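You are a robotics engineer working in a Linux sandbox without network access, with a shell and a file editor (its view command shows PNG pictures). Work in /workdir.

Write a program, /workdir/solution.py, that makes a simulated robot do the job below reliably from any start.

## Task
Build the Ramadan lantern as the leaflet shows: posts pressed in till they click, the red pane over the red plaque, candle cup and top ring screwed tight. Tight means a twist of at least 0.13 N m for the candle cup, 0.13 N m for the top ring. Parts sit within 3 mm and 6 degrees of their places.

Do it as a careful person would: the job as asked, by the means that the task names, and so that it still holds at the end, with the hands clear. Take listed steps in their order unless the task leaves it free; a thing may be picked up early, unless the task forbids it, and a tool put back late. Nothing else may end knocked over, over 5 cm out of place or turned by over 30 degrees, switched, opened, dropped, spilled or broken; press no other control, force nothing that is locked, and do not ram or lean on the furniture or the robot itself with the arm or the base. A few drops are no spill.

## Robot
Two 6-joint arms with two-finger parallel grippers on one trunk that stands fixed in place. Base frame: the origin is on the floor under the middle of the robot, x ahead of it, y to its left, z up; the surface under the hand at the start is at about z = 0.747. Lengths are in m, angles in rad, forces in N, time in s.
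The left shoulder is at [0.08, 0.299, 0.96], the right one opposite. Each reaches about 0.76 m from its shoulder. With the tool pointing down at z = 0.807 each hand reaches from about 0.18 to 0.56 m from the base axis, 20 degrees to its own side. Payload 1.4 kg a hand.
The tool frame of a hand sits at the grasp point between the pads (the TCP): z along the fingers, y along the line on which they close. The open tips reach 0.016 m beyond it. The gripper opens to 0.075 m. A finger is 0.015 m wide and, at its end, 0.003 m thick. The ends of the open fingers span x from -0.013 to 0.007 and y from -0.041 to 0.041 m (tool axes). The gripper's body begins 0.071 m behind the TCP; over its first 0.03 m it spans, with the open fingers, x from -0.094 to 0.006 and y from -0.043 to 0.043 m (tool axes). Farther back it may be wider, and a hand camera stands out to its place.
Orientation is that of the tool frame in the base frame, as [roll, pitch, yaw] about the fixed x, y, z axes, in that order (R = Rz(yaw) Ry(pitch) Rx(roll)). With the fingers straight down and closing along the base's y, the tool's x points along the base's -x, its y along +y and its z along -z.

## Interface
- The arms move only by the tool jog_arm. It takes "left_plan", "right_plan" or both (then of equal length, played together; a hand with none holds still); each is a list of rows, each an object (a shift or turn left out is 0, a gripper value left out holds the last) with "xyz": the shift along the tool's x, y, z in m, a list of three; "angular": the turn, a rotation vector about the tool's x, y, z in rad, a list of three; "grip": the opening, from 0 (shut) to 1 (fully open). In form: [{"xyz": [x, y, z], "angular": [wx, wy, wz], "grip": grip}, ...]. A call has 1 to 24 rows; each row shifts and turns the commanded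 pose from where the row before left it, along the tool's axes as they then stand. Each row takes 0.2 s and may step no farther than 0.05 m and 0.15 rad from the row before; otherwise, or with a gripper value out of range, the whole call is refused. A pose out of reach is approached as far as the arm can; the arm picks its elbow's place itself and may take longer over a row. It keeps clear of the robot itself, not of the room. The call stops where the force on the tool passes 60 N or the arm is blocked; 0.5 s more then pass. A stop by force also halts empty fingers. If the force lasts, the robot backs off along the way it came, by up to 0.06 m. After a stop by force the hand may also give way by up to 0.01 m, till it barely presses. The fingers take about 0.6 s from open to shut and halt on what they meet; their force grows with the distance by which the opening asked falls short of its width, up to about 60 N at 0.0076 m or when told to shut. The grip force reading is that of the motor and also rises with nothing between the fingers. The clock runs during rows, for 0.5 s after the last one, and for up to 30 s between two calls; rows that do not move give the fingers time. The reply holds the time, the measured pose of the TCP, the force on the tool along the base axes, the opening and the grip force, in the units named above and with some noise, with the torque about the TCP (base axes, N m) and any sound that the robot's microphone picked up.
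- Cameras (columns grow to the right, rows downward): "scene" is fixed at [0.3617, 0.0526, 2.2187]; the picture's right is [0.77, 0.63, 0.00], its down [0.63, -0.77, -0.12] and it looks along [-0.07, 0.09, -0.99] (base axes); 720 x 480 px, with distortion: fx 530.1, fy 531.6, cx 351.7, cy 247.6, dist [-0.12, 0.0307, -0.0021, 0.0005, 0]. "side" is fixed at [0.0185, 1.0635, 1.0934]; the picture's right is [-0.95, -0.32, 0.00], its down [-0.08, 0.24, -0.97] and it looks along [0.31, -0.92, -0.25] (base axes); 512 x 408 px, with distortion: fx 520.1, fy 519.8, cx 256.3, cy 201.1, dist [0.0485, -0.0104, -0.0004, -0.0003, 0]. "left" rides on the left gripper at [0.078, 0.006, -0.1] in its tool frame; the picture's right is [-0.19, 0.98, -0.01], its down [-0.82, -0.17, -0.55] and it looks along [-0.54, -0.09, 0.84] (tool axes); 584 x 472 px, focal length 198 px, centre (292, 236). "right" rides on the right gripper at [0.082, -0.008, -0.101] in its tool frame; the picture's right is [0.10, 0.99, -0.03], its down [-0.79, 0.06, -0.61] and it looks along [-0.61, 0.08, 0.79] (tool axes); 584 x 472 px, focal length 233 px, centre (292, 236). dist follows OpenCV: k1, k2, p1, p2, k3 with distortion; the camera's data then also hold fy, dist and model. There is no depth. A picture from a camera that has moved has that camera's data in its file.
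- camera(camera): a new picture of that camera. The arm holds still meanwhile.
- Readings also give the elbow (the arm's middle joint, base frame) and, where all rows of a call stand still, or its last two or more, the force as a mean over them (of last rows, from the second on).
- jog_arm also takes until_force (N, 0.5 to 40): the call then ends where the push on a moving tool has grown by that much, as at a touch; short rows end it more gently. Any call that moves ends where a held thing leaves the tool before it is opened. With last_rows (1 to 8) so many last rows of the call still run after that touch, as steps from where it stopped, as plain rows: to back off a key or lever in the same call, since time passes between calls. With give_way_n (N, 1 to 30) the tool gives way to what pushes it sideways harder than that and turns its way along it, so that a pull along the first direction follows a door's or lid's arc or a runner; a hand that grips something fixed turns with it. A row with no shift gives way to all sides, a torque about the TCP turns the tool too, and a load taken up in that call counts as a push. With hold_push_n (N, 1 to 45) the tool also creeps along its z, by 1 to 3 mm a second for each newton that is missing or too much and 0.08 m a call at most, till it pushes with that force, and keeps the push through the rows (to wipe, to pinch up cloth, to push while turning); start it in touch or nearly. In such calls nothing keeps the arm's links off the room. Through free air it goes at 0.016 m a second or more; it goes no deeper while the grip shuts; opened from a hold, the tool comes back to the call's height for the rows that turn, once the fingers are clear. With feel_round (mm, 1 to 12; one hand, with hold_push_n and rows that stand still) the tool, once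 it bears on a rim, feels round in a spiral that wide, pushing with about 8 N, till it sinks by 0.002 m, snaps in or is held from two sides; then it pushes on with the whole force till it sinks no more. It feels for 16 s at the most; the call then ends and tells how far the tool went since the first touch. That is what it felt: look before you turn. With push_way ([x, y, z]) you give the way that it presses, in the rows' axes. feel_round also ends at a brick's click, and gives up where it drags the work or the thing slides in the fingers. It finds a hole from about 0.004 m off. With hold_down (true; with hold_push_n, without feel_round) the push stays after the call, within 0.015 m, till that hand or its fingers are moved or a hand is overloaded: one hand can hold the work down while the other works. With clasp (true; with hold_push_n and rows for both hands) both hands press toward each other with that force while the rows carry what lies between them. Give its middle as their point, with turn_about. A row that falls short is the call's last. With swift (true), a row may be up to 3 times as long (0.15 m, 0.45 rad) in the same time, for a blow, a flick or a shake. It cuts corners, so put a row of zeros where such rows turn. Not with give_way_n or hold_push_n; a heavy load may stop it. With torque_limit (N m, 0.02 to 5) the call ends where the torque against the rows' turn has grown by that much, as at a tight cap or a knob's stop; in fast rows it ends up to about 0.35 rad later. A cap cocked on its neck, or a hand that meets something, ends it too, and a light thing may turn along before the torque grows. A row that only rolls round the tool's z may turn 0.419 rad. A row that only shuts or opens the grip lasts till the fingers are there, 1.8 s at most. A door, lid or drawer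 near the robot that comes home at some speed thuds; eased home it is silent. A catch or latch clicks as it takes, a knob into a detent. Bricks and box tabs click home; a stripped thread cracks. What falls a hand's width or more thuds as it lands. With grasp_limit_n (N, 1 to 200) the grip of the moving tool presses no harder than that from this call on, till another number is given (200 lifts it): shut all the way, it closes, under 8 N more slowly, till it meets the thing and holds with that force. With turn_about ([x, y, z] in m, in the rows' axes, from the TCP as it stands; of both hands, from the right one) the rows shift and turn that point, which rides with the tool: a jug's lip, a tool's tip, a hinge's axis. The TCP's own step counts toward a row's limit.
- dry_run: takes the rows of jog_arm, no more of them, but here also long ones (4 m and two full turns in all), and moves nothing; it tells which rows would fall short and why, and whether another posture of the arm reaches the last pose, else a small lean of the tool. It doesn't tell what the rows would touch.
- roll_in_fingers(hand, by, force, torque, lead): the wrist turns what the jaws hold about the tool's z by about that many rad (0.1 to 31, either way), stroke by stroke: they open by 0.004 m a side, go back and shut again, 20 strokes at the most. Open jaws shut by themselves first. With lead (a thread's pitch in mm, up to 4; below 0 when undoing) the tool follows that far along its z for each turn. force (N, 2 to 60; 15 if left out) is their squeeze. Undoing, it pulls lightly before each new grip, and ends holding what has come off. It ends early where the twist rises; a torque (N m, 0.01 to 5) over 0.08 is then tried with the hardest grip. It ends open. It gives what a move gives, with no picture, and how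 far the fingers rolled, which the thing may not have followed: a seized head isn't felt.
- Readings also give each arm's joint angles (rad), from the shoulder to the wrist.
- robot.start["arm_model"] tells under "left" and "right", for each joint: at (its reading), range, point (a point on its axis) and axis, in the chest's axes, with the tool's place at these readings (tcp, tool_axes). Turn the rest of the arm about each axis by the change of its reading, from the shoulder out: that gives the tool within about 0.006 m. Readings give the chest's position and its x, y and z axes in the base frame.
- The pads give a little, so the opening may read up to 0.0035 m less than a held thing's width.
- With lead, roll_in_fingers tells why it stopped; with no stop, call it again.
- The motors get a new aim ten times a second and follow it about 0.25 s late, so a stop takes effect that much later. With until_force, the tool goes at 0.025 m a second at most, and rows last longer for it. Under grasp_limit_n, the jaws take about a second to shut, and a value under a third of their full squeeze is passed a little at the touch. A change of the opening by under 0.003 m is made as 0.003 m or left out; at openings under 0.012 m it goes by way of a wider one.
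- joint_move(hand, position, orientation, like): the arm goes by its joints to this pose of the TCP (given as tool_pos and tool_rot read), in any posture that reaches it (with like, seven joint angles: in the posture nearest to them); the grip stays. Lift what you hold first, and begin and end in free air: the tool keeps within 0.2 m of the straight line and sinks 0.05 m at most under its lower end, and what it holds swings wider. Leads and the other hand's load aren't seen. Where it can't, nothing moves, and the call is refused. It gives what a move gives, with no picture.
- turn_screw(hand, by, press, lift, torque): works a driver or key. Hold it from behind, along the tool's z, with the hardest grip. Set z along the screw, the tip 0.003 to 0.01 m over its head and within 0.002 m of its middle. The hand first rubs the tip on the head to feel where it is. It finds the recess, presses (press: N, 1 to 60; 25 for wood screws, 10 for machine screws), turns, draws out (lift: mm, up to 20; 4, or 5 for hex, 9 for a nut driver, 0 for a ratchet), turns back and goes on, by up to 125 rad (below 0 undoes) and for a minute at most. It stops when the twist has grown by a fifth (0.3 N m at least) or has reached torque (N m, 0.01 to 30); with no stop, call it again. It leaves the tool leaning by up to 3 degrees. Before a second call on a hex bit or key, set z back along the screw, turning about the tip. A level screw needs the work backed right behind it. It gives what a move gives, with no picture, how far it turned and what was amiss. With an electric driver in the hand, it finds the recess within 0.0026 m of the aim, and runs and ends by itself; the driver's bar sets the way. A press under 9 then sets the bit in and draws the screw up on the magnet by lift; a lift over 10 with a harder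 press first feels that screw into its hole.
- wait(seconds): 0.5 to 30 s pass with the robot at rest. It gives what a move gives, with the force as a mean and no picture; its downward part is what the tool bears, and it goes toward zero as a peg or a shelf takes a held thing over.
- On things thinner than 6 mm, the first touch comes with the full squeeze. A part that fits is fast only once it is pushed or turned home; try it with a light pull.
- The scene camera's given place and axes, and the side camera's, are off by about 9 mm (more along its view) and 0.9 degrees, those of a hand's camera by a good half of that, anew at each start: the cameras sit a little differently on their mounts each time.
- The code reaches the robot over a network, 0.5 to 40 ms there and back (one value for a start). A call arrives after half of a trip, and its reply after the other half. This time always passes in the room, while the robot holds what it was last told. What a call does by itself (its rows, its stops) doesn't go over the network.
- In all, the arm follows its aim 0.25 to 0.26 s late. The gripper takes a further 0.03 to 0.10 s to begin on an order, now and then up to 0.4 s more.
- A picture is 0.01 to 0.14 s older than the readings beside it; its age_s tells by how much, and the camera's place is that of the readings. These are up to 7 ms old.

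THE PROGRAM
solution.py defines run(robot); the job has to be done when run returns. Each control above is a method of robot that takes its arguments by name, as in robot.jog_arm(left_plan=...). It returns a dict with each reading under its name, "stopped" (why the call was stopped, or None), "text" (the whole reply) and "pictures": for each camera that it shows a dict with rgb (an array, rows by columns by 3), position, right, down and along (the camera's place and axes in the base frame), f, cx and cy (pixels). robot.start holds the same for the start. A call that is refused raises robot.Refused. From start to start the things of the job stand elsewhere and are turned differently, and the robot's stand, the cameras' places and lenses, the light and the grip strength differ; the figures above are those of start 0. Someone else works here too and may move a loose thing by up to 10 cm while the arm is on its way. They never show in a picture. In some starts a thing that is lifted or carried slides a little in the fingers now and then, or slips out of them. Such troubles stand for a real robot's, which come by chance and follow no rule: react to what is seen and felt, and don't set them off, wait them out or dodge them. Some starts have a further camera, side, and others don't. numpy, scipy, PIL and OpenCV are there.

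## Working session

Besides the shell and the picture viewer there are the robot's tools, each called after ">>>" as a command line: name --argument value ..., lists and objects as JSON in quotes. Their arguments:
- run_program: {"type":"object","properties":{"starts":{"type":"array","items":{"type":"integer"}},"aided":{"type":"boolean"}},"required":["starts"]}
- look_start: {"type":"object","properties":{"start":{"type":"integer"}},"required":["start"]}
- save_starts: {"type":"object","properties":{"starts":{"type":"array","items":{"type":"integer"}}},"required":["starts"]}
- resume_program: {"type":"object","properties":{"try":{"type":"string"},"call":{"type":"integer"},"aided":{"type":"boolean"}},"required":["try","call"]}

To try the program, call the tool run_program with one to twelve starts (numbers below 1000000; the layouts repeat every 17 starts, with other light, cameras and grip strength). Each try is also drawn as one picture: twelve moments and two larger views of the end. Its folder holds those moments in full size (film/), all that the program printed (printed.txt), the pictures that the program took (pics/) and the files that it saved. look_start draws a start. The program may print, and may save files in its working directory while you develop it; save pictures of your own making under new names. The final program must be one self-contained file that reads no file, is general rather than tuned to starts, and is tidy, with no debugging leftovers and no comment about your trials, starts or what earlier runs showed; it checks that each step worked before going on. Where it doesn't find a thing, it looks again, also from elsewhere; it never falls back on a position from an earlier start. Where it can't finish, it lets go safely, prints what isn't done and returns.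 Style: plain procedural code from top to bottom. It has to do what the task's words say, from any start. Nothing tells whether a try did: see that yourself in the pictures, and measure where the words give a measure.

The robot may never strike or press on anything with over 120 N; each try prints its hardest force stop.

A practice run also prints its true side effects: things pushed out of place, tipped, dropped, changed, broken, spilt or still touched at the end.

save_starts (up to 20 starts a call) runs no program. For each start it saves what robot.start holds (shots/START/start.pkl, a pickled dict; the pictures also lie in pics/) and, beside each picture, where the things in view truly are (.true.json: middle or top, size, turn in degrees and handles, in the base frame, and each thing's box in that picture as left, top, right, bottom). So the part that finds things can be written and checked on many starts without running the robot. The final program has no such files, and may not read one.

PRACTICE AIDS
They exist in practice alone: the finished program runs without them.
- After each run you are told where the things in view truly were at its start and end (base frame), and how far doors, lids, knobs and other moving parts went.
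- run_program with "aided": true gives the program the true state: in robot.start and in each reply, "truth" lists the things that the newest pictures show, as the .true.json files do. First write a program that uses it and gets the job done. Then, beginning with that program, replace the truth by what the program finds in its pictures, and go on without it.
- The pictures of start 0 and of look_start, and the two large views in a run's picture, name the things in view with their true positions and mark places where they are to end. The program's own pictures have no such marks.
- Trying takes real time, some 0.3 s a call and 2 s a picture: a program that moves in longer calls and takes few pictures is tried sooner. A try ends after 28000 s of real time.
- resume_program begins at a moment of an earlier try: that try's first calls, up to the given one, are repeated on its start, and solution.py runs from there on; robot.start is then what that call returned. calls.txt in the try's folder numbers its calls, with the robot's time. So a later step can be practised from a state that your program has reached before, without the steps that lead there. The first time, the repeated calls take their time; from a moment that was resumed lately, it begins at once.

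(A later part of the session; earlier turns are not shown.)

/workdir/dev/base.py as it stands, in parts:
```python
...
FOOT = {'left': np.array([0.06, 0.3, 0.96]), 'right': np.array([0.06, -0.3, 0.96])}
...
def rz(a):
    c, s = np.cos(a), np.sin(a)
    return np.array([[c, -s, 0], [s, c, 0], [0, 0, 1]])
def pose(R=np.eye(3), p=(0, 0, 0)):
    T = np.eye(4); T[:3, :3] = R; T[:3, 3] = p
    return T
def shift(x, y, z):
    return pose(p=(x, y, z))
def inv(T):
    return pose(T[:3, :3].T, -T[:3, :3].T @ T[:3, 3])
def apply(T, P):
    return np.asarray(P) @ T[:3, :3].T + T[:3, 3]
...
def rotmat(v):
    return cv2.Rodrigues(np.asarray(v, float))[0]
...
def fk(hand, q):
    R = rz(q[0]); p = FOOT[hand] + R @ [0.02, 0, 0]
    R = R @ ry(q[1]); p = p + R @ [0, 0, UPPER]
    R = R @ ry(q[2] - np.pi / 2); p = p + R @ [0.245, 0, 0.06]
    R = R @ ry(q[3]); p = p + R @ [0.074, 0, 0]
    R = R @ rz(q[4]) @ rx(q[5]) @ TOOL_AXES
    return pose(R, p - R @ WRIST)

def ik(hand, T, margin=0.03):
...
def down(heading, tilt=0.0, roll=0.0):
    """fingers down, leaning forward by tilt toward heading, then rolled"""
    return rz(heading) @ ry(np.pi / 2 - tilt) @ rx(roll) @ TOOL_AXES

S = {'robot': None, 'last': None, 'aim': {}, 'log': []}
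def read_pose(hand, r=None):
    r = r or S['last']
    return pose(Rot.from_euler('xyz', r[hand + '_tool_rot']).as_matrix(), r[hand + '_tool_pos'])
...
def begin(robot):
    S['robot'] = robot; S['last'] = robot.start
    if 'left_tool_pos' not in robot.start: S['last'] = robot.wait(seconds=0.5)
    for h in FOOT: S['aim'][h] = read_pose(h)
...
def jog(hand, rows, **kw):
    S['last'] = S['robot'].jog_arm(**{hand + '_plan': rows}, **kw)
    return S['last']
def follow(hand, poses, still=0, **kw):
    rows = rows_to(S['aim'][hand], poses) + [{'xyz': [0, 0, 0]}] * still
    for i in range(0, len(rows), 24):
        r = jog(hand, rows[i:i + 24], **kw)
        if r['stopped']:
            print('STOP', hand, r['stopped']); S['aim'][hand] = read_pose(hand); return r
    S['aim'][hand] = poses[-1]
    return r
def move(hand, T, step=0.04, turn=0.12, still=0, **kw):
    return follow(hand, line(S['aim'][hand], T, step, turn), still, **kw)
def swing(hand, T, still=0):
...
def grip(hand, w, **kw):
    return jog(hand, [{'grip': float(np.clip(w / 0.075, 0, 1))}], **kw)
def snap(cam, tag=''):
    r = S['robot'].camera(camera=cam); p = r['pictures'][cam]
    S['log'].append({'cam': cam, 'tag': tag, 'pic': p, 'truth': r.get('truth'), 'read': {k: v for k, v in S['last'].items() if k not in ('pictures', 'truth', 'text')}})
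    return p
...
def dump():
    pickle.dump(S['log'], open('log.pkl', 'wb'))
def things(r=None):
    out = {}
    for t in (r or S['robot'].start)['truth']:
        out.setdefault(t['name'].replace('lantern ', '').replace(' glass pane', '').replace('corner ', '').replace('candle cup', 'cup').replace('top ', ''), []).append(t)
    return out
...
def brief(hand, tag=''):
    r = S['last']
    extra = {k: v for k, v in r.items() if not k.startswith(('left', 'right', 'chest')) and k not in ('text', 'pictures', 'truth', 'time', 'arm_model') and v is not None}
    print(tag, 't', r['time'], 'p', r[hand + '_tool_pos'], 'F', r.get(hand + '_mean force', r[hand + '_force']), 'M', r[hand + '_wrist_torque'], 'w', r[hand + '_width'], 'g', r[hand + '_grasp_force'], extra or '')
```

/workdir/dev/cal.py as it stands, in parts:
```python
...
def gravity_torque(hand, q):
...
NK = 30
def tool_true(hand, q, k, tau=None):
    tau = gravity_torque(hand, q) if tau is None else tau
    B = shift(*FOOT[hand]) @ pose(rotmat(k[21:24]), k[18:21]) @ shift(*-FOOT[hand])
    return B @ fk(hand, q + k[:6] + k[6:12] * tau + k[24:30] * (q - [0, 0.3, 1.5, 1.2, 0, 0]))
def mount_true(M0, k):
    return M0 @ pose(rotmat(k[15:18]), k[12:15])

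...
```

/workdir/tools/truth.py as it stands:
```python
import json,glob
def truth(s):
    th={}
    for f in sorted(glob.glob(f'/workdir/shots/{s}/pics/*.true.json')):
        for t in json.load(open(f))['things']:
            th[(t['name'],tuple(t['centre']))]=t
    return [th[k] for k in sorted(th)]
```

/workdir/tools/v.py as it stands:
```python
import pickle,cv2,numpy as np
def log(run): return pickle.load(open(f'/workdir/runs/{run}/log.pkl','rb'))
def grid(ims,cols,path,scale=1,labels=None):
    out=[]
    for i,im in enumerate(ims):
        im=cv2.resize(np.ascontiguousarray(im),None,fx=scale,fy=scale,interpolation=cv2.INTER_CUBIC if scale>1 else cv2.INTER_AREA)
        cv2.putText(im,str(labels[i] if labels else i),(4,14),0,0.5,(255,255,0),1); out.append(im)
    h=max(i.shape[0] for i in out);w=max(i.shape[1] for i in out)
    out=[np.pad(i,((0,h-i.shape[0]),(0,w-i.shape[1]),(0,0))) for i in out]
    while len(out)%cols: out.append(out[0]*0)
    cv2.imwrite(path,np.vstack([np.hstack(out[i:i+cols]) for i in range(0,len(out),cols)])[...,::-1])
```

View /workdir/view/a.png

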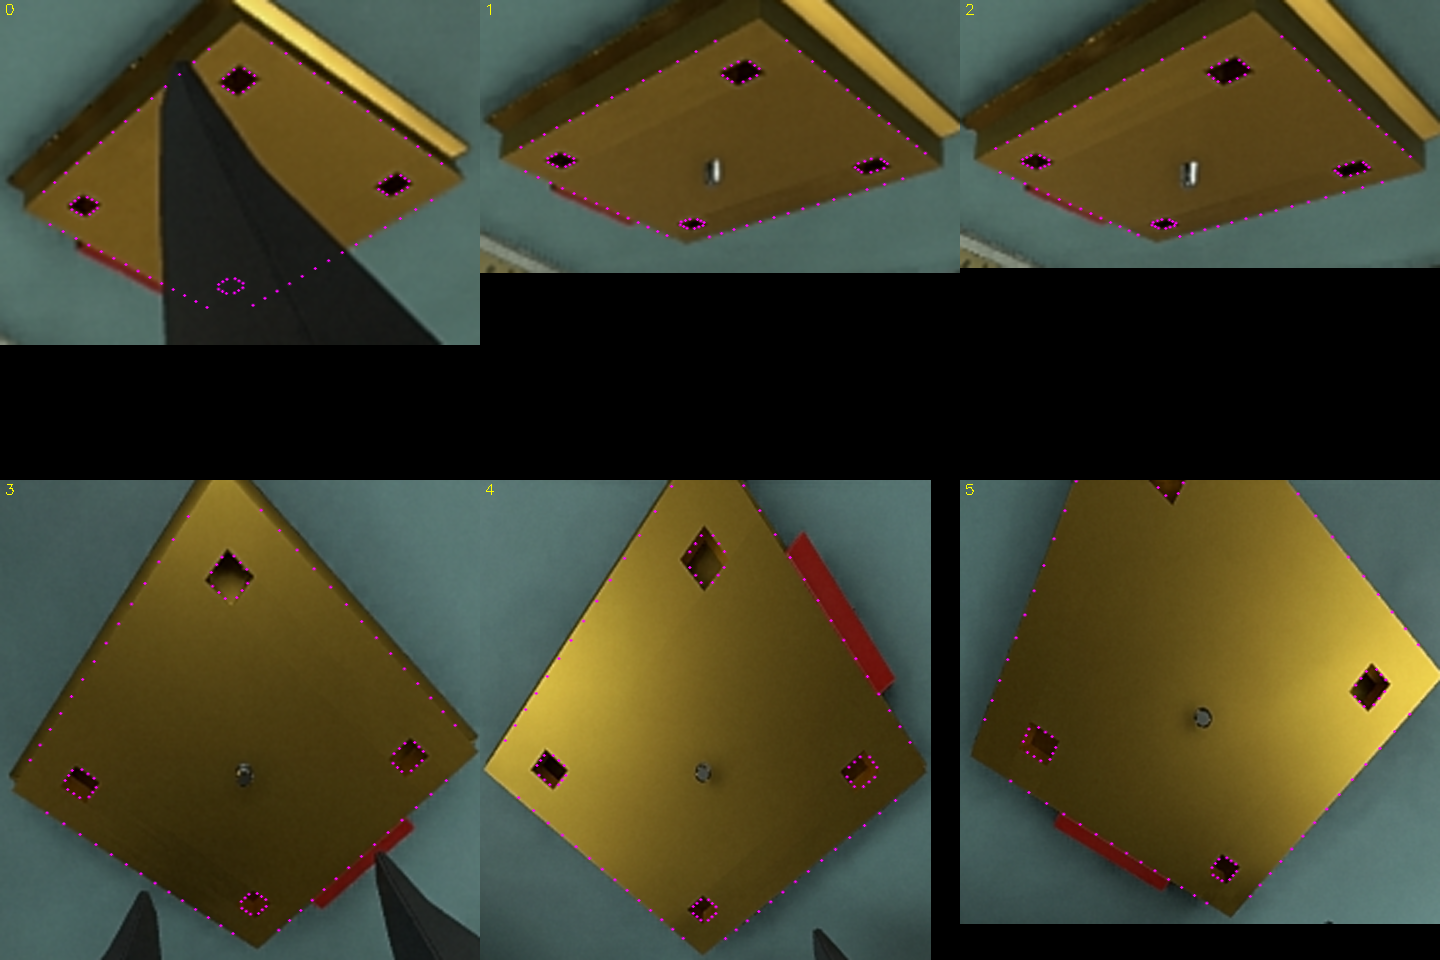

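```bash
cd /workdir; cat > dev/x3.py <<'E'
def command(hand, T):
    k = S['k'][hand]
    B = shift(*FOOT[hand]) @ pose(rotmat(k[21:24]), k[18:21]) @ shift(*-FOOT[hand])
    qt = ik(hand, inv(B) @ inv(S['W']) @ T, -0.2)
    if qt is None: return None
    return fk(hand, qt - k[:6] - k[6:12] * gravity_torque(hand, qt - k[:6]))
def run(robot):
    begin(robot); th = things()
    c = pickle.load(open('/workdir/view/cal0.pkl', 'rb'))
    S['k'] = {'left': c['x'][:NK], 'right': c['x'][NK:]}
    S['W'] = shift(0.3562, 0.1289, 0.7677) @ inv(pose(rotmat([0.00066, 0.01187, 0]), [0.34409, 0.13146, 0.76581]))
    M = {h: mount_true(c['M0'][h], S['k'][h]) for h in FOOT}
    def go(h, T, still=0):
        C = command(h, T)
        if C is None or ik(h, C) is None: print('cannot', h, T[:3, 3]); return False
        swing(h, C, still); return True
    def lin(h, T, step=0.02, still=0, **kw): return move(h, command(h, T), step, still=still, **kw)
    def cam_at(h, R, p): return pose(R, np.array(p) - R @ M[h][:3, 3])
    go('right', pose(down(0.0), [0.3, -0.3, 1.0]))
    go('left', pose(down(-0.5), [0.33, 0.13, 0.85]), 2)
    for w in (0.06, 0.04, 0.02, 0.0, 0.075): grip('left', w); snap('left', 'fingers')
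    go('left', pose(down(0), [0.33, 0.3, 1.0]))
    go('right', pose(down(0.9), [0.33, 0.10, 1.0]), 0); go('right', pose(down(0.9), [0.33, 0.10, 0.86]), 2)
    for w in (0.06, 0.04, 0.02, 0.0, 0.075): grip('right', w); snap('right', 'fingers')
    go('right', pose(down(0.9), [0.33, 0.10, 1.0]), 0)
    ro = np.array(th['roof'][0]['centre'])
    for roll, d in ((0, (-0.05, -0.05)), (1.5, (0.06, -0.04)), (-1.5, (-0.05, 0.05)), (1.9, (0.07, 0.07)), (-1.9, (0.07, 0.07))):
        go('right', cam_at('right', down(0.8, 0, roll), [ro[0] + d[0], ro[1] + d[1], 1.0]), 2); snap('right', 'roof')
    eye = cam_at('right', down(0.35, 0.6), [0.30, 0.02, 0.93])
    go('right', shift(0, 0, 0.05) @ eye); go('right', eye, 2)
    h = 'left'
    def show(tag, z):
        for hd, tilt, y in ((0, 0, 0.12), (0.8, 0, 0.11), (1.4, 0, 0.11), (-0.6, 0, 0.14)):
            if go(h, pose(down(hd, tilt), [0.32, y, z]), 3): snap('right', tag); snap('left', tag + 'L')
    go(h, pose(down(0), [0.3, 0.2, 0.95])); show('hand', 0.92)
    go(h, pose(down(0), [0.3, 0.2, 0.98]))
    p = th['post'][3]; G = pose(down(np.radians(p['yaw'] - 90)), [*p['centre'][:2], p['foot_top_z'][1] - 0.012])
    grip(h, 0.04); go(h, shift(0, 0, 0.09) @ G); lin(h, shift(0, 0, 0.04) @ G, still=2); snap(h, 'pre'); lin(h, G, 0.01, 2); snap(h, 'at')
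    grip(h, 0.0); brief(h, 'post'); snap(h, 'shut')
    lin(h, shift(0, 0, 0.14) @ G); go(h, pose(down(0), [0.32, 0.2, 1.0]))
    show('postlow', 1.02); show('posttop', 0.93)
    go(h, pose(down(0), [0.32, 0.2, 1.0])); go(h, shift(0, 0, 0.14) @ G); lin(h, shift(0, 0, 0.02) @ G); lin(h, G, 0.004, 2); brief(h, 'down')
    jog(h, [{'grip': g} for g in np.linspace(0.15, 0.5, 8)]); lin(h, shift(0, 0, 0.09) @ G); snap(h, 'after')
    p = th['cup'][0]; G = pose(down(0.0), [*p['centre'][:2], p['foot_top_z'][1] - 0.002])
    grip(h, 0.06); go(h, shift(0, 0, 0.15) @ G); lin(h, shift(0, 0, 0.04) @ G, still=2); snap(h, 'pre'); lin(h, G, 0.01, 2); snap(h, 'at')
    grip(h, 0.0); brief(h, 'cup'); snap(h, 'shut')
    lin(h, shift(0, 0, 0.15) @ G); go(h, pose(down(0), [0.32, 0.2, 0.96])); show('cup', 0.95); show('cup', 1.0)
    go(h, pose(down(0), [0.32, 0.2, 1.0]))
    go('right', shift(0, 0, 0.05) @ eye); go('right', pose(down(0.0), [0.3, -0.2, 1.0]))
    eye = cam_at('left', down(-0.35, 0.6), [0.30, 0.12, 0.93]); go(h, eye, 2)
    h = 'right'; G = pose(down(0.7), [ro[0], ro[1], 0.828])
    go(h, shift(0, 0, 0.12) @ G); lin(h, shift(0, 0, 0.04) @ G, still=2); snap(h, 'pre'); lin(h, G, 0.01, 2); snap(h, 'at')
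    grip(h, 0.0); brief(h, 'roof'); snap(h, 'shut'); lin(h, shift(0, 0, 0.13) @ G, still=3); brief(h, 'roof up')
    for hd, z in ((0, 0.93), (0, 0.99), (0, 1.04), (0.5, 1.06)):
        if go(h, pose(down(hd), [0.34, -0.03, z]), 3): snap('left', 'roofL'); snap('right', 'roofR')
    dump()
E
cat dev/base.py dev/cal.py dev/x3.py > solution.py
```

```text
(no output)
```

>>> run_program --starts '[0]' --aided true

```text
start 0: the program ran to its end; ended at 150 s after 141 calls; force stops 0; side effects: fn roof is still touched; picture: runs/006_start0/film.png
truly, at the start (base frame, m): lantern plinth middle [0.357, 0.129, 0.761], turned 100.0 degrees; lantern candle middle [0.394, -0.147, 0.788], turned -9.0 degrees; red glass pane middle [0.232, -0.193, 0.809], turned -107.0 degrees; blue glass pane middle [0.422, -0.215, 0.809], turned 86.0 degrees; yellow glass pane middle [0.331, -0.239, 0.809], turned 83.0 degrees; green glass pane middle [0.309, -0.222, 0.809], turned -100.0 degrees; lantern roof middle [0.287, -0.075, 0.8], turned 28.0 degrees; candle cup middle [0.265, 0.347, 0.773], turned -63.0 degrees; corner post middle [0.239, 0.555, 0.816], turned -89.0 degrees; corner post middle [0.242, 0.469, 0.815], turned -99.0 degrees; corner post middle [0.292, 0.574, 0.815], turned 98.0 degrees; corner post middle [0.328, 0.484, 0.815], turned 78.0 degrees; top ring middle [0.4, 0.588, 0.76], turned 19.0 degrees; post board middle [0.345, 0.463, 0.758], turned -89.0 degrees; pane board middle [0.355, -0.173, 0.762], turned -97.0 degrees; lantern leaflet middle [0.604, 0.169, 0.88], turned -89.0 degrees
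truly, at the end (base frame, m): lantern plinth middle [0.357, 0.129, 0.761], turned 100.0 degrees; lantern candle middle [0.394, -0.147, 0.788], turned -9.0 degrees; red glass pane middle [0.232, -0.193, 0.809], turned -107.0 degrees; blue glass pane middle [0.422, -0.215, 0.809], turned 86.0 degrees; yellow glass pane middle [0.331, -0.239, 0.809], turned 83.0 degrees; green glass pane middle [0.309, -0.222, 0.809], turned -100.0 degrees; lantern roof middle [0.339, -0.029, 0.902], turned -11.0 degrees; candle cup middle [0.265, 0.347, 0.773], turned -63.0 degrees; corner post middle [0.239, 0.555, 0.816], turned -89.0 degrees; corner post middle [0.242, 0.469, 0.815], turned -99.0 degrees; corner post middle [0.292, 0.574, 0.815], turned 98.0 degrees; corner post middle [0.328, 0.484, 0.815], turned 78.0 degrees; top ring middle [0.4, 0.588, 0.76], turned 19.0 degrees; pane board middle [0.355, -0.173, 0.762], turned -97.0 degrees; lantern leaflet middle [0.604, 0.169, 0.88], turned -89.0 degrees; post board middle [0.345, 0.463, 0.758], turned -89.0 degrees
cannot right [0.33 0.1  1.  ]
cannot right [0.33 0.1  0.86]
cannot right [0.33 0.1  1.  ]
post t 66.0 p [0.2038, 0.5248, 0.8792] F [-1.43, -1.49, -0.15] M [0.01, 0.01, -0.01] w 0.0 g 45.9 
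down t 99.7 p [0.2103, 0.5264, 0.8801] F [-0.46, 0.33, 1.17] M [0.07, 0.01, -0.02] w 0.0 g 46.2 
cup t 109.4 p [0.1904, 0.3726, 0.8984] F [0.09, -0.24, -0.01] M [0.03, -0.02, 0.01] w 0.0 g 43.2 
roof t 145.1 p [0.2831, -0.0814, 0.8308] F [-0.9, -0.59, 1.27] M [-0.02, -0.09, 0.02] w 0.0382 g 60.0 
roof up t 147.7 p [0.2851, -0.0819, 0.9587] F [0.59, -0.03, -1.71] M [0.01, 0.0, 0.01] w 0.0382 g 59.9 
cannot right [ 0.34 -0.03  0.99]
cannot right [ 0.34 -0.03  1.04]
cannot right [ 0.34 -0.03  1.06]
```

```bash
cd /workdir; python3 - <<'E'
import sys; sys.path.insert(0,'/workdir/tools')
from v import *
L=log('006_start0')
for i,e in enumerate(L[:26]):
    if i>13: print(i,e['tag'],e['read']['left_tool_pos'],e['read']['right_tool_pos'],{k:v for k,v in e['read'].items() if not k.startswith(('left_','right_','chest','time')) and 'allow' not in k})
ii=(15,17,19,21)
grid([L[i]['pic']['rgb'][::-1,::-1] for i in ii],2,'/workdir/view/a.png',1,ii)
E
```

```text
14 roof [0.3328, 0.2984, 0.9966] [0.2789, 0.0139, 0.8977] {'stopped': None}
15 hand [0.3084, 0.1679, 0.9393] [0.417, 0.0559, 0.891] {'stopped': None, 'left hand out of reach, approached as far as the arm can': 'row 2 (row 2: the arm would meet the other arm; short by 0.027 m and 0.0 rad)', 'the left forearm leant on something, up to 5 N': ''}
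16 handL [0.3084, 0.1679, 0.9393] [0.417, 0.0559, 0.891] {'stopped': None, 'left hand out of reach, approached as far as the arm can': 'row 2 (row 2: the arm would meet the other arm; short by 0.027 m and 0.0 rad)', 'the left forearm leant on something, up to 5 N': ''}
17 hand [0.3081, 0.1573, 0.9412] [0.4172, 0.0559, 0.8909] {'stopped': None}
18 handL [0.3081, 0.1573, 0.9412] [0.4172, 0.0559, 0.8909] {'stopped': None}
19 hand [0.3081, 0.1565, 0.9427] [0.4172, 0.0559, 0.8909] {'stopped': None}
20 handL [0.3081, 0.1565, 0.9427] [0.4172, 0.0559, 0.8909] {'stopped': None}
21 hand [0.2971, 0.1837, 0.9405] [0.4187, 0.0535, 0.8905] {'stopped': None, 'left hand out of reach, approached as far as the arm can': 'row 14 (row 14: the arm would meet the other arm; short by 0.005 m and 0.14 rad)', 'the left forearm leant on something, up to 7 N': ''}
22 handL [0.2971, 0.1837, 0.9405] [0.4187, 0.0535, 0.8905] {'stopped': None, 'left hand out of reach, approached as far as the arm can': 'row 14 (row 14: the arm would meet the other arm; short by 0.005 m and 0.14 rad)', 'the left forearm leant on something, up to 7 N': ''}
23 pre [0.2046, 0.5244, 0.9204] [0.4171, 0.0552, 0.8906] {'stopped': None}
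24 at [0.2038, 0.5247, 0.8799] [0.4171, 0.0552, 0.8906] {'stopped': None}
25 shut [0.2038, 0.5248, 0.8792] [0.4171, 0.0552, 0.8906] {'stopped': None}
```

View /workdir/view/a.png

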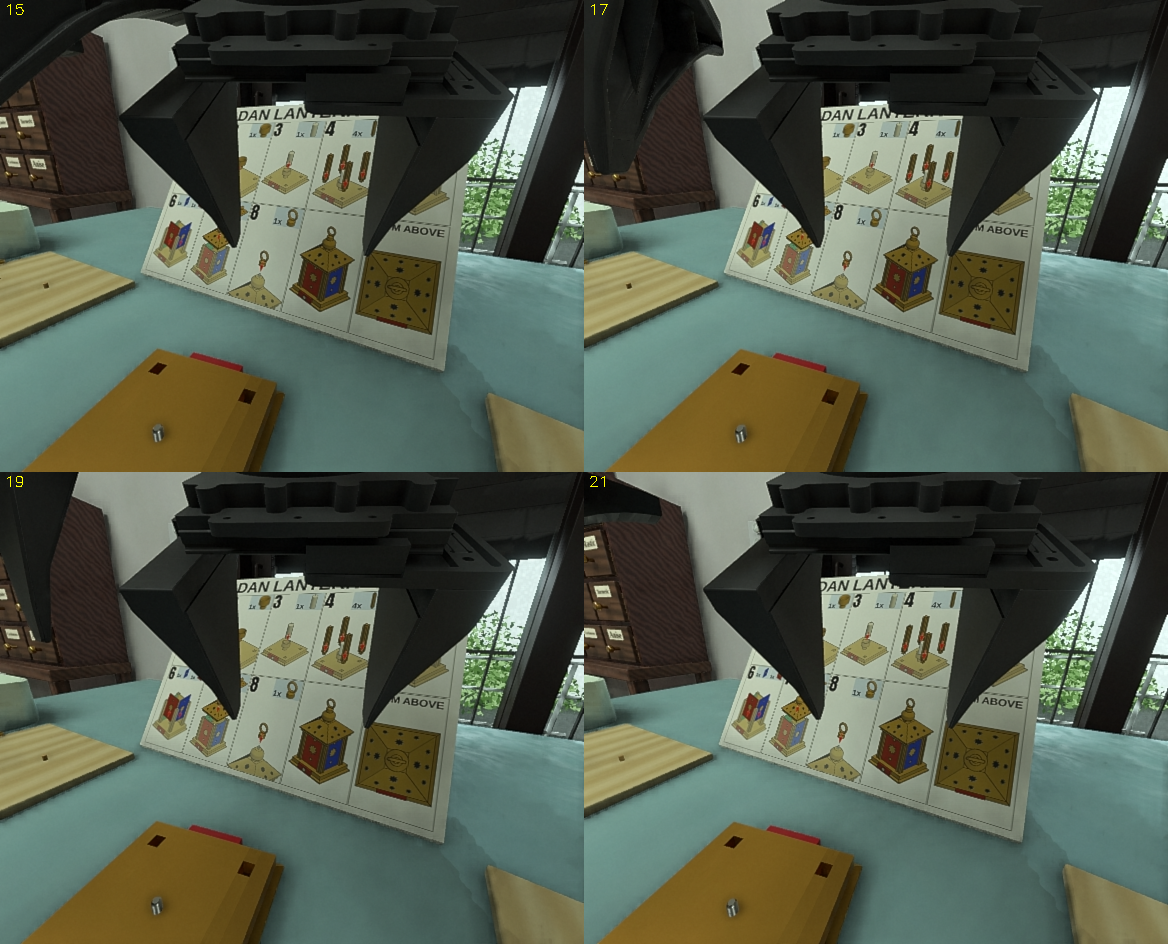

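```bash
cd /workdir; python3 - <<'E'
s=open('dev/base.py').read()
s=s.replace("""        if r['stopped']:
            print('STOP', hand, r['stopped']); S['aim'][hand] = read_pose(hand); return r""","""        if r['stopped'] or 'out of reach' in r['text']:
            print('STOP', hand, r['stopped'], [v for k, v in r.items() if 'out of reach' in k]); S['aim'][hand] = read_pose(hand); return r""")
s=s.replace("if not k.startswith(('left', 'right', 'chest')) and k not in","if not k.startswith(('left_', 'right_', 'chest')) and 'allow a turn' not in k and k not in")
open('dev/base.py','w').write(s)
s=open('dev/x3.py').read()
s=s[:s.index("    go('right', pose(down(0.0), [0.3, -0.3, 1.0]))")]+'''
    go('right', pose(down(0.9), [0.30, 0.04, 0.97]), 0); go('right', pose(down(0.9), [0.30, 0.04, 0.89]), 2)
    for w in (0.06, 0.04, 0.02, 0.0, 0.075): grip('right', w); snap('right', 'fingers')
    go('right', pose(down(0.9), [0.30, 0.04, 0.97]), 0)
    for hd, p in ((0.3, [0.33, -0.15, 0.985]), (1.2, [0.36, -0.2, 0.985]), (-0.9, [0.36, -0.1, 0.985]), (-1.3, [0.28, -0.14, 1.0])):
        go('right', cam_at('right', down(hd), p), 2); snap('right', 'panes')
    go('right', cam_at('right', down(-0.9), [0.36, -0.01, 1.10]), 2)
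    h = 'left'
    def show(tag, reach, poses):
        go(h, pose(down(-0.9, 1.2), [0.37, 0.22, 1.03]))
        for hd, tilt, roll, p in poses:
            T = pose(down(hd, tilt, roll), p) @ shift(0, 0, -reach)
            if go(h, T, 3): snap('right', tag); snap('left', tag + 'L'); brief(h, tag)
        go(h, pose(down(-0.9, 1.2), [0.37, 0.22, 1.03])); go(h, pose(down(0), [0.3, 0.3, 1.0]))
    go(h, pose(down(0), [0.3, 0.3, 1.0]))
    p = th['post'][3]; G = pose(down(np.radians(p['yaw'] - 90)), [*p['centre'][:2], p['foot_top_z'][1] - 0.012])
    grip(h, 0.04); go(h, shift(0, 0, 0.09) @ G); lin(h, shift(0, 0, 0.04) @ G, still=2); snap(h, 'pre'); lin(h, G, 0.01, 2); snap(h, 'at')
    grip(h, 0.0); brief(h, 'post'); snap(h, 'shut')
    lin(h, shift(0, 0, 0.14) @ G); go(h, pose(down(0), [0.32, 0.3, 1.0]))
    show('post', 0.1, [(-1.3, 1.5, 0, [0.39, -0.01, 1.045]), (-1.3, 1.5, 0.8, [0.39, -0.01, 1.045]), (-1.3, 1.5, -1.5, [0.39, -0.01, 1.045]), (-1.3, 2.0, 0, [0.39, 0.01, 1.045])])
    go(h, shift(0, 0, 0.14) @ G); lin(h, shift(0, 0, 0.02) @ G); lin(h, G, 0.004, 2); brief(h, 'down')
    jog(h, [{'grip': g} for g in np.linspace(0.15, 0.5, 8)]); lin(h, shift(0, 0, 0.09) @ G); snap(h, 'after')
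    p = th['cup'][0]; G = pose(down(0.0), [*p['centre'][:2], p['foot_top_z'][1] - 0.002])
    grip(h, 0.06); go(h, shift(0, 0, 0.15) @ G); lin(h, shift(0, 0, 0.04) @ G, still=2); snap(h, 'pre'); lin(h, G, 0.01, 2); snap(h, 'at')
    grip(h, 0.0); brief(h, 'cup'); snap(h, 'shut')
    lin(h, shift(0, 0, 0.15) @ G); go(h, pose(down(0), [0.32, 0.3, 1.0]))
    show('cup', 0.02, [(-1.3, 1.5, 0, [0.39, 0.01, 1.03]), (-1.3, 1.5, -1.5, [0.39, 0.01, 1.02]), (-1.3, 2.1, 0, [0.39, 0.01, 1.03]), (-1.3, 1.5, -1.5, [0.39, -0.01, 0.96])])
    go('right', pose(down(0.0), [0.3, -0.2, 1.0]))
    go(h, cam_at('left', down(0.9), [0.36, 0.15, 1.10]), 2)
    h = 'right'; ro = np.array(th['roof'][0]['centre']); G = pose(down(0.49), [ro[0], ro[1], 0.828])
    go(h, shift(0, 0, 0.12) @ G); lin(h, shift(0, 0, 0.04) @ G, still=2); snap(h, 'pre'); lin(h, G, 0.01, 2); snap(h, 'at')
    grip(h, 0.0); brief(h, 'roof'); snap(h, 'shut'); lin(h, shift(0, 0, 0.13) @ G, still=3); brief(h, 'roof up')
    for tilt, p in ((1.0, [0.39, 0.0, 0.97]), (1.57, [0.39, 0.13, 0.98]), (2.1, [0.39, 0.11, 0.98]), (2.4, [0.39, 0.10, 1.0])):
        if go(h, pose(down(1.2, tilt), p) @ shift(0, 0, -0.07), 3): snap('left', 'roofL'); snap('right', 'roofR'); brief(h)
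    dump()
'''
open('dev/x3.py','w').write(s)
E
cat dev/base.py dev/cal.py dev/x3.py > solution.py
```

```text
(no output)
```

>>> run_program --starts '[0]' --aided true

```text
start 0: the program ran to its end; ended at 103 s after 86 calls; force stops 0; side effects: fn cup is still touched; fn roof is still touched; picture: runs/007_start0/film.png
truly, at the start (base frame, m): lantern plinth middle [0.357, 0.129, 0.761], turned 100.0 degrees; lantern candle middle [0.394, -0.147, 0.788], turned -9.0 degrees; red glass pane middle [0.232, -0.193, 0.809], turned -107.0 degrees; blue glass pane middle [0.422, -0.215, 0.809], turned 86.0 degrees; yellow glass pane middle [0.331, -0.239, 0.809], turned 83.0 degrees; green glass pane middle [0.309, -0.222, 0.809], turned -100.0 degrees; lantern roof middle [0.287, -0.075, 0.8], turned 28.0 degrees; candle cup middle [0.265, 0.347, 0.773], turned -63.0 degrees; corner post middle [0.239, 0.555, 0.816], turned -89.0 degrees; corner post middle [0.242, 0.469, 0.815], turned -99.0 degrees; corner post middle [0.292, 0.574, 0.815], turned 98.0 degrees; corner post middle [0.328, 0.484, 0.815], turned 78.0 degrees; top ring middle [0.4, 0.588, 0.76], turned 19.0 degrees; post board middle [0.345, 0.463, 0.758], turned -89.0 degrees; pane board middle [0.355, -0.173, 0.762], turned -97.0 degrees; lantern leaflet middle [0.604, 0.169, 0.88], turned -89.0 degrees
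truly, at the end (base frame, m): lantern plinth middle [0.357, 0.129, 0.761], turned 100.0 degrees; lantern candle middle [0.394, -0.147, 0.788], turned -9.0 degrees; red glass pane middle [0.232, -0.193, 0.809], turned -107.0 degrees; blue glass pane middle [0.422, -0.215, 0.809], turned 86.0 degrees; yellow glass pane middle [0.331, -0.239, 0.809], turned 83.0 degrees; green glass pane middle [0.309, -0.222, 0.809], turned -100.0 degrees; lantern roof middle [0.374, 0.089, 0.976], turned 71.0 degrees; candle cup middle [0.423, 0.214, 0.979], turned -11.0 degrees; corner post middle [0.239, 0.555, 0.816], turned -89.0 degrees; corner post middle [0.242, 0.469, 0.815], turned -99.0 degrees; corner post middle [0.292, 0.574, 0.815], turned 98.0 degrees; corner post middle [0.328, 0.484, 0.815], turned 78.0 degrees; top ring middle [0.4, 0.588, 0.76], turned 19.0 degrees; lantern leaflet middle [0.604, 0.169, 0.88], turned -89.0 degrees; pane board middle [0.355, -0.173, 0.762], turned -97.0 degrees; post board middle [0.345, 0.463, 0.758], turned -89.0 degrees
cannot right [0.3  0.04 0.97]
cannot right [0.3  0.04 0.97]
cannot right [ 0.41645496 -0.07104964  1.00141077]
post t 25.5 p [0.3297, 0.4903, 0.8611] F [-0.15, 0.13, 1.21] M [0.03, 0.04, 0.01] w 0.0143 g 60.0 
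post t 34.1 p [0.3538, 0.0882, 1.0615] F [0.03, 0.1, 1.11] M [-0.03, 0.02, 0.02] w 0.0143 g 60.2 
post t 36.5 p [0.3527, 0.0867, 1.0625] F [1.52, -0.37, -0.24] M [0.0, 0.0, 0.02] w 0.0143 g 60.4 
post t 41.2 p [0.3513, 0.0885, 1.0581] F [-0.99, -0.05, 0.21] M [0.03, 0.0, 0.0] w 0.0143 g 59.7 
cannot left [0.3656764  0.0976161  1.00338532]
down t 52.6 p [0.3305, 0.4901, 0.861] F [-0.31, -0.15, 2.02] M [-0.01, -0.03, -0.02] w 0.0143 g 59.9 
cup t 64.4 p [0.2651, 0.3485, 0.7855] F [1.2, 0.8, 1.49] M [0.04, -0.01, -0.01] w 0.0291 g 60.5 
cup t 72.8 p [0.3737, 0.0304, 1.041] F [-2.39, 0.99, -0.21] M [0.02, 0.01, 0.01] w 0.0291 g 60.1 
cup t 76.3 p [0.3714, 0.0324, 1.0286] F [-2.53, 0.34, 0.41] M [0.03, 0.03, 0.02] w 0.0291 g 60.1 
cannot left [0.38538185 0.02663505 1.01990308]
cup t 77.9 p [0.3697, 0.0121, 0.9694] F [0.32, 0.02, 1.04] M [0.02, 0.02, -0.01] w 0.0291 g 60.1 
roof t 94.8 p [0.2823, -0.0819, 0.8308] F [-0.08, 0.7, 1.13] M [-0.03, 0.01, -0.02] w 0.0384 g 60.3 
roof up t 97.4 p [0.2846, -0.0826, 0.9591] F [-0.01, 0.33, -2.22] M [0.0, 0.01, -0.01] w 0.0384 g 60.0 
 t 100.6 p [0.3672, -0.0628, 1.0018] F [1.04, 1.33, -0.91] M [-0.05, 0.01, -0.03] w 0.0384 g 60.2 
 t 102.8 p [0.3702, 0.0556, 0.9657] F [-0.02, 0.33, 0.57] M [-0.07, 0.01, 0.03] w 0.0384 g 59.4 
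cannot right [0.36810466 0.05368186 0.94466077]
cannot right [0.37286685 0.05593093 0.94838244]
```

```bash
cd /workdir; python3 - <<'E'
import sys; sys.path.insert(0,'/workdir/tools')
from v import *
exec(open('/workdir/dev/base.py').read())
for tilt,roll in ((0,0),(0,1.57),(0.1,0),(0.26,0),(0.52,0),(0.78,0),(1.05,0),(1.4,0),(-0.2,0)):
    s=''
    for z in (0.78,0.82,0.86,0.9,0.94,0.96,0.98,1.0,1.02,1.05):
        rr=[r for r in np.arange(0.05,0.8,0.005) if ik('left',pose(down(0,tilt,roll),[0.06+r,0.3,z]),0.02) is not None]
        s+=f' {z}:{min(rr):.2f}-{max(rr):.2f}' if rr else ' -'
    print(tilt,roll,s)
L=log('007_start0'); print([(i,e['tag']) for i,e in enumerate(L)])
ii=[i for i,e in enumerate(L) if e['tag'] in('shut','roofL')]+[7]
grid([L[i]['pic']['rgb'][:330,60:520] for i in ii],3,'/workdir/view/a.png',1.15,ii)
E
```

```text
0 0  0.78:0.05-0.48 0.82:0.05-0.48 0.86:0.05-0.47 0.9:0.05-0.45 0.94:0.05-0.42 0.96:0.05-0.40 0.98:0.07-0.37 1.0:0.10-0.34 1.02:0.15-0.29 -
0 1.57  0.78:0.07-0.53 0.82:0.05-0.52 0.86:0.05-0.51 0.9:0.05-0.49 0.94:0.06-0.46 0.96:0.08-0.44 0.98:0.10-0.42 1.0:0.14-0.38 1.02:0.19-0.33 -
0.1 0  0.78:0.07-0.51 0.82:0.05-0.50 0.86:0.05-0.49 0.9:0.05-0.48 0.94:0.05-0.45 0.96:0.05-0.44 0.98:0.07-0.42 1.0:0.09-0.39 1.02:0.12-0.36 1.05:0.21-0.27
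0.26 0  0.78:0.10-0.55 0.82:0.05-0.54 0.86:0.05-0.53 0.9:0.05-0.52 0.94:0.05-0.50 0.96:0.05-0.49 0.98:0.06-0.48 1.0:0.07-0.46 1.02:0.09-0.44 1.05:0.13-0.40
0.52 0  0.78:0.18-0.61 0.82:0.08-0.60 0.86:0.07-0.60 0.9:0.05-0.58 0.94:0.05-0.57 0.96:0.05-0.56 0.98:0.05-0.55 1.0:0.06-0.54 1.02:0.07-0.52 1.05:0.08-0.50
0.78 0  0.78:0.25-0.67 0.82:0.22-0.67 0.86:0.13-0.66 0.9:0.11-0.65 0.94:0.09-0.64 0.96:0.09-0.63 0.98:0.09-0.62 1.0:0.09-0.61 1.02:0.09-0.60 1.05:0.09-0.58
1.05 0  0.78:0.29-0.72 0.82:0.29-0.72 0.86:0.28-0.71 0.9:0.18-0.71 0.94:0.16-0.70 0.96:0.15-0.69 0.98:0.14-0.69 1.0:0.12-0.68 1.02:0.12-0.67 1.05:0.12-0.65
1.4 0  0.78:0.49-0.75 0.82:0.46-0.76 0.86:0.40-0.76 0.9:0.34-0.76 0.94:0.31-0.76 0.96:0.28-0.75 0.98:0.22-0.75 1.0:0.21-0.75 1.02:0.20-0.74 1.05:0.18-0.73
-0.2 0  0.78:0.05-0.44 0.82:0.05-0.42 0.86:0.05-0.41 0.9:0.05-0.38 0.94:0.05-0.34 0.96:0.06-0.31 0.98:0.10-0.26 - - -
[(0, 'fingers'), (1, 'fingers'), (2, 'fingers'), (3, 'fingers'), (4, 'fingers'), (5, 'panes'), (6, 'panes'), (7, 'panes'), (8, 'panes'), (9, 'pre'), (10, 'at'), (11, 'shut'), (12, 'post'), (13, 'postL'), (14, 'post'), (15, 'postL'), (16, 'post'), (17, 'postL'), (18, 'after'), (19, 'pre'), (20, 'at'), (21, 'shut'), (22, 'cup'), (23, 'cupL'), (24, 'cup'), (25, 'cupL'), (26, 'cup'), (27, 'cupL'), (28, 'pre'), (29, 'at'), (30, 'shut'), (31, 'roofL'), (32, 'roofR'), (33, 'roofL'), (34, 'roofR')]
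```

View /workdir/view/a.png

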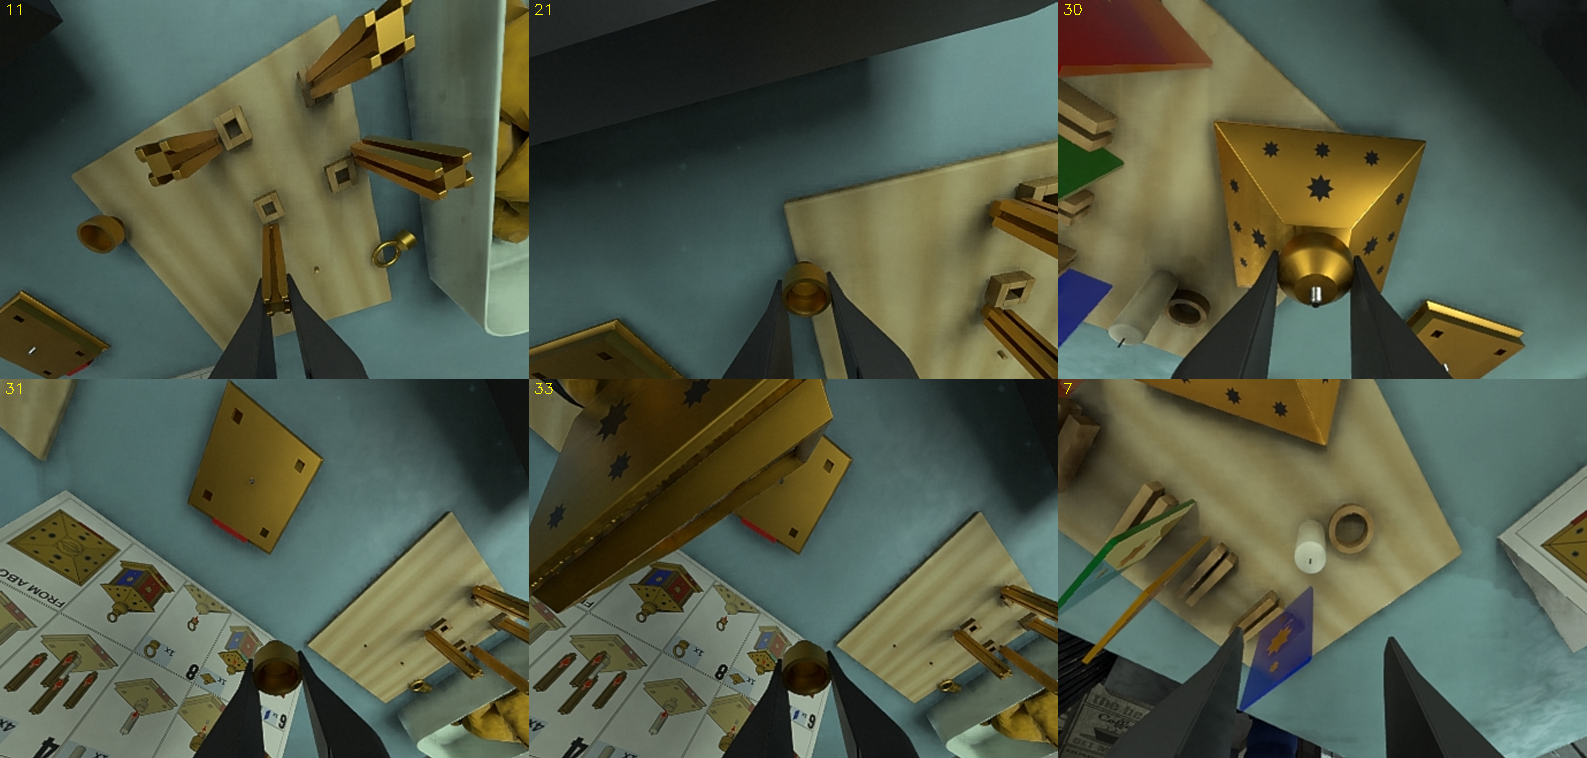

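```bash
cd /workdir; cat > tools/dummy.py <<'E'
"""kinematics-only stand-in, to catch crashes and unreachable poses before a try"""
import sys,pickle,copy,types,numpy as np
sys.path.insert(0,'/workdir/tools')
from truth import truth
from scipy.spatial.transform import Rotation as Rot
s=int(sys.argv[1]);st=pickle.load(open(f'/workdir/shots/{s}/start.pkl','rb'));st['truth']=truth(s);cur=dict(st)
def jog_arm(**kw):
    for h in ('left','right'):
        R=Rot.from_euler('xyz',cur[h+'_tool_rot']);p=np.array(cur[h+'_tool_pos'])
        rows=kw.get(h+'_plan',[]);assert len(rows)<=24
        for r in rows:
            p=p+R.apply(r.get('xyz',[0,0,0]));R=R*Rot.from_rotvec(r.get('angular',[0,0,0]))
        cur[h+'_tool_rot']=R.as_euler('xyz').tolist();cur[h+'_tool_pos']=p.round(5).tolist()
    return dict(cur)
robot=types.SimpleNamespace(start=st,jog_arm=jog_arm,camera=lambda camera:dict(cur),wait=lambda seconds:dict(cur),roll_in_fingers=lambda **k:dict(cur),Refused=ValueError)
import os;os.chdir('/tmp');g={};exec(open('/workdir/solution.py').read(),g);g['brief']=lambda *a:None;g['dump']=lambda:None;g['run'](robot)
E
python3 - <<'E'
s=open('/workdir/dev/x3.py').read()
open('/workdir/dev/aid.py','w').write(s[:s.index('def run')]+'''
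def setup0(robot):
    begin(robot)
    c = pickle.load(open('/workdir/view/cal0.pkl', 'rb'))
    S['k'] = {'left': c['x'][:NK], 'right': c['x'][NK:]}
    S['W'] = shift(0.3562, 0.1289, 0.7677) @ inv(pose(rotmat([0.00066, 0.01187, 0]), [0.34409, 0.13146, 0.76581]))
    S['M'] = {h: mount_true(c['M0'][h], S['k'][h]) for h in FOOT}
    import sys; sys.path.insert(0, '/workdir/tools')
    from truth import truth
    return things({'truth': truth(0)})
def go(h, T, still=0):
    C = command(h, T)
    if C is None or ik(h, C) is None: print('cannot', h, T[:3, 3]); return False
    swing(h, C, still); return True
def lin(h, T, step=0.02, still=0, **kw): return move(h, command(h, T), step, still=still, **kw)
def cam_at(h, R, p): return pose(R, np.array(p) - R @ S['M'][h][:3, 3])
def now(h): return S['W'] @ tool_true(h, ik(h, read_pose(h), -0.2), S['k'][h])
def tell(*names):
    t = things(S['robot'].camera(camera='side'))
    print('   TRUE', [(n, x['centre'], x['yaw'], x['tilt']) for n in names for x in t.get(n, [])])
PL = pose(rz(np.radians(99.98)), [0.3562, 0.1289, 0.7677])
''')
E
cat > dev/x4.py <<'E'
def run(robot):
    th = setup0(robot)
    go('right', cam_at('right', down(-0.9), [0.33, -0.03, 1.04]), 2)
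    h = 'left'
    def show(tag, reach, poses):
        go(h, pose(down(-0.9, 1.2), [0.37, 0.22, 1.0]))
        for hd, tilt, roll, p in poses:
            T = pose(down(hd, tilt, roll), p) @ shift(0, 0, -reach)
            if go(h, T, 3): snap('right', tag); snap('left', tag + 'L')
        go(h, pose(down(-0.9, 1.2), [0.37, 0.22, 1.0])); go(h, pose(down(0), [0.3, 0.3, 1.0]))
    go(h, pose(down(0), [0.3, 0.3, 1.0]))
    p = th['post'][3]; G = pose(down(np.radians(p['yaw'] - 90)), [*p['centre'][:2], p['foot_top_z'][1] - 0.012])
    grip(h, 0.04); go(h, shift(0, 0, 0.09) @ G); lin(h, shift(0, 0, 0.04) @ G, still=2); lin(h, G, 0.01, 2)
    grip(h, 0.0); lin(h, shift(0, 0, 0.14) @ G); go(h, pose(down(0), [0.32, 0.3, 1.0]))
    P = [0.35, -0.035, 0.99]
    show('post', 0.1, [(-1.3, 1.5, 0, P), (-1.3, 1.5, 0.8, P), (-1.3, 1.5, -1.5, P), (-1.2, 1.8, 0, [0.35, -0.02, 0.99])])
    go(h, shift(0, 0, 0.14) @ G); lin(h, shift(0, 0, 0.02) @ G); lin(h, G, 0.004, 2)
    jog(h, [{'grip': g} for g in np.linspace(0.15, 0.5, 8)]); lin(h, shift(0, 0, 0.09) @ G)
    p = th['cup'][0]; G = pose(down(0.0), [*p['centre'][:2], p['foot_top_z'][1] - 0.002])
    grip(h, 0.06); go(h, shift(0, 0, 0.15) @ G); lin(h, shift(0, 0, 0.04) @ G, still=2); lin(h, G, 0.01, 2)
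    grip(h, 0.0); brief(h, 'cup'); held = inv(now(h)) @ shift(*p['centre'][:2], 0.7583); print(held[:3, 3])
    lin(h, shift(0, 0, 0.15) @ G); go(h, pose(down(0), [0.32, 0.3, 1.0]))
    show('cup', 0.028, [(-1.3, 1.5, 0, [0.35, -0.02, 0.98]), (-1.3, 1.5, -1.5, [0.35, -0.02, 0.97]), (-1.2, 1.9, 0, [0.35, -0.02, 0.975]), (-1.3, 1.5, -1.5, [0.35, -0.05, 0.91])])
    go('right', pose(down(0.0), [0.3, -0.3, 0.98]))
    held[1, 3] = 0
    R = down(-0.5); G = pose(R, PL[:3, 3] - R @ held[:3, 3])
    go(h, shift(0, 0, 0.1) @ G); lin(h, shift(0, 0, 0.014) @ G, still=4); snap(h, 'over'); brief(h, 'over')
    r = jog(h, [{'xyz': [0, 0, 0.001]}] * 12, until_force=4); brief(h, 'touch'); print((now(h) @ held)[:3, 3] - PL[:3, 3])
    r = jog(h, [{'xyz': [0, 0, 0]}] * 3, hold_push_n=5, feel_round=3); brief(h, 'feel'); print((now(h) @ held)[:3, 3] - PL[:3, 3]); tell('cup', 'plinth'); snap(h, 'felt')
    for i in range(5):
        S['last'] = robot.roll_in_fingers(hand=h, by=6.3, force=15, torque=0.07, lead=1.5); brief(h, 'roll'); print((now(h) @ held)[:3, 3] - PL[:3, 3]); tell('cup', 'plinth'); snap(h, 'rolled')
    dump()
E
cat dev/base.py dev/cal.py dev/aid.py dev/x4.py > solution.py; python3 tools/dummy.py 0 | grep -v TRUE
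```

```text
cannot left [0.31471188 0.07076641 0.96727979]
[-2.47273763e-05 -7.48905268e-06  2.76798493e-02]
cannot left [0.34039882 0.00469568 0.96594789]
[ 0.00037832 -0.00052793  0.0020043 ]
[ 0.00037832 -0.00052793  0.0020043 ]
[ 0.00037832 -0.00052793  0.0020043 ]
[ 0.00037832 -0.00052793  0.0020043 ]
[ 0.00037832 -0.00052793  0.0020043 ]
[ 0.00037832 -0.00052793  0.0020043 ]
[ 0.00037832 -0.00052793  0.0020043 ]
```

```bash
cd /workdir; sed -i 's/(-1.2, 1.8, 0, \[0.35, -0.02, 0.99\])/(-1.1, 1.6, 0, [0.345, 0.0, 0.99])/; s/(-1.2, 1.9, 0, \[0.35, -0.02, 0.975\])/(-1.0, 1.6, 0, [0.33, -0.015, 0.975])/' dev/x4.py; cat dev/base.py dev/cal.py dev/aid.py dev/x4.py > solution.py; python3 tools/dummy.py 0 | grep cannot
```

```text
(no output)
```

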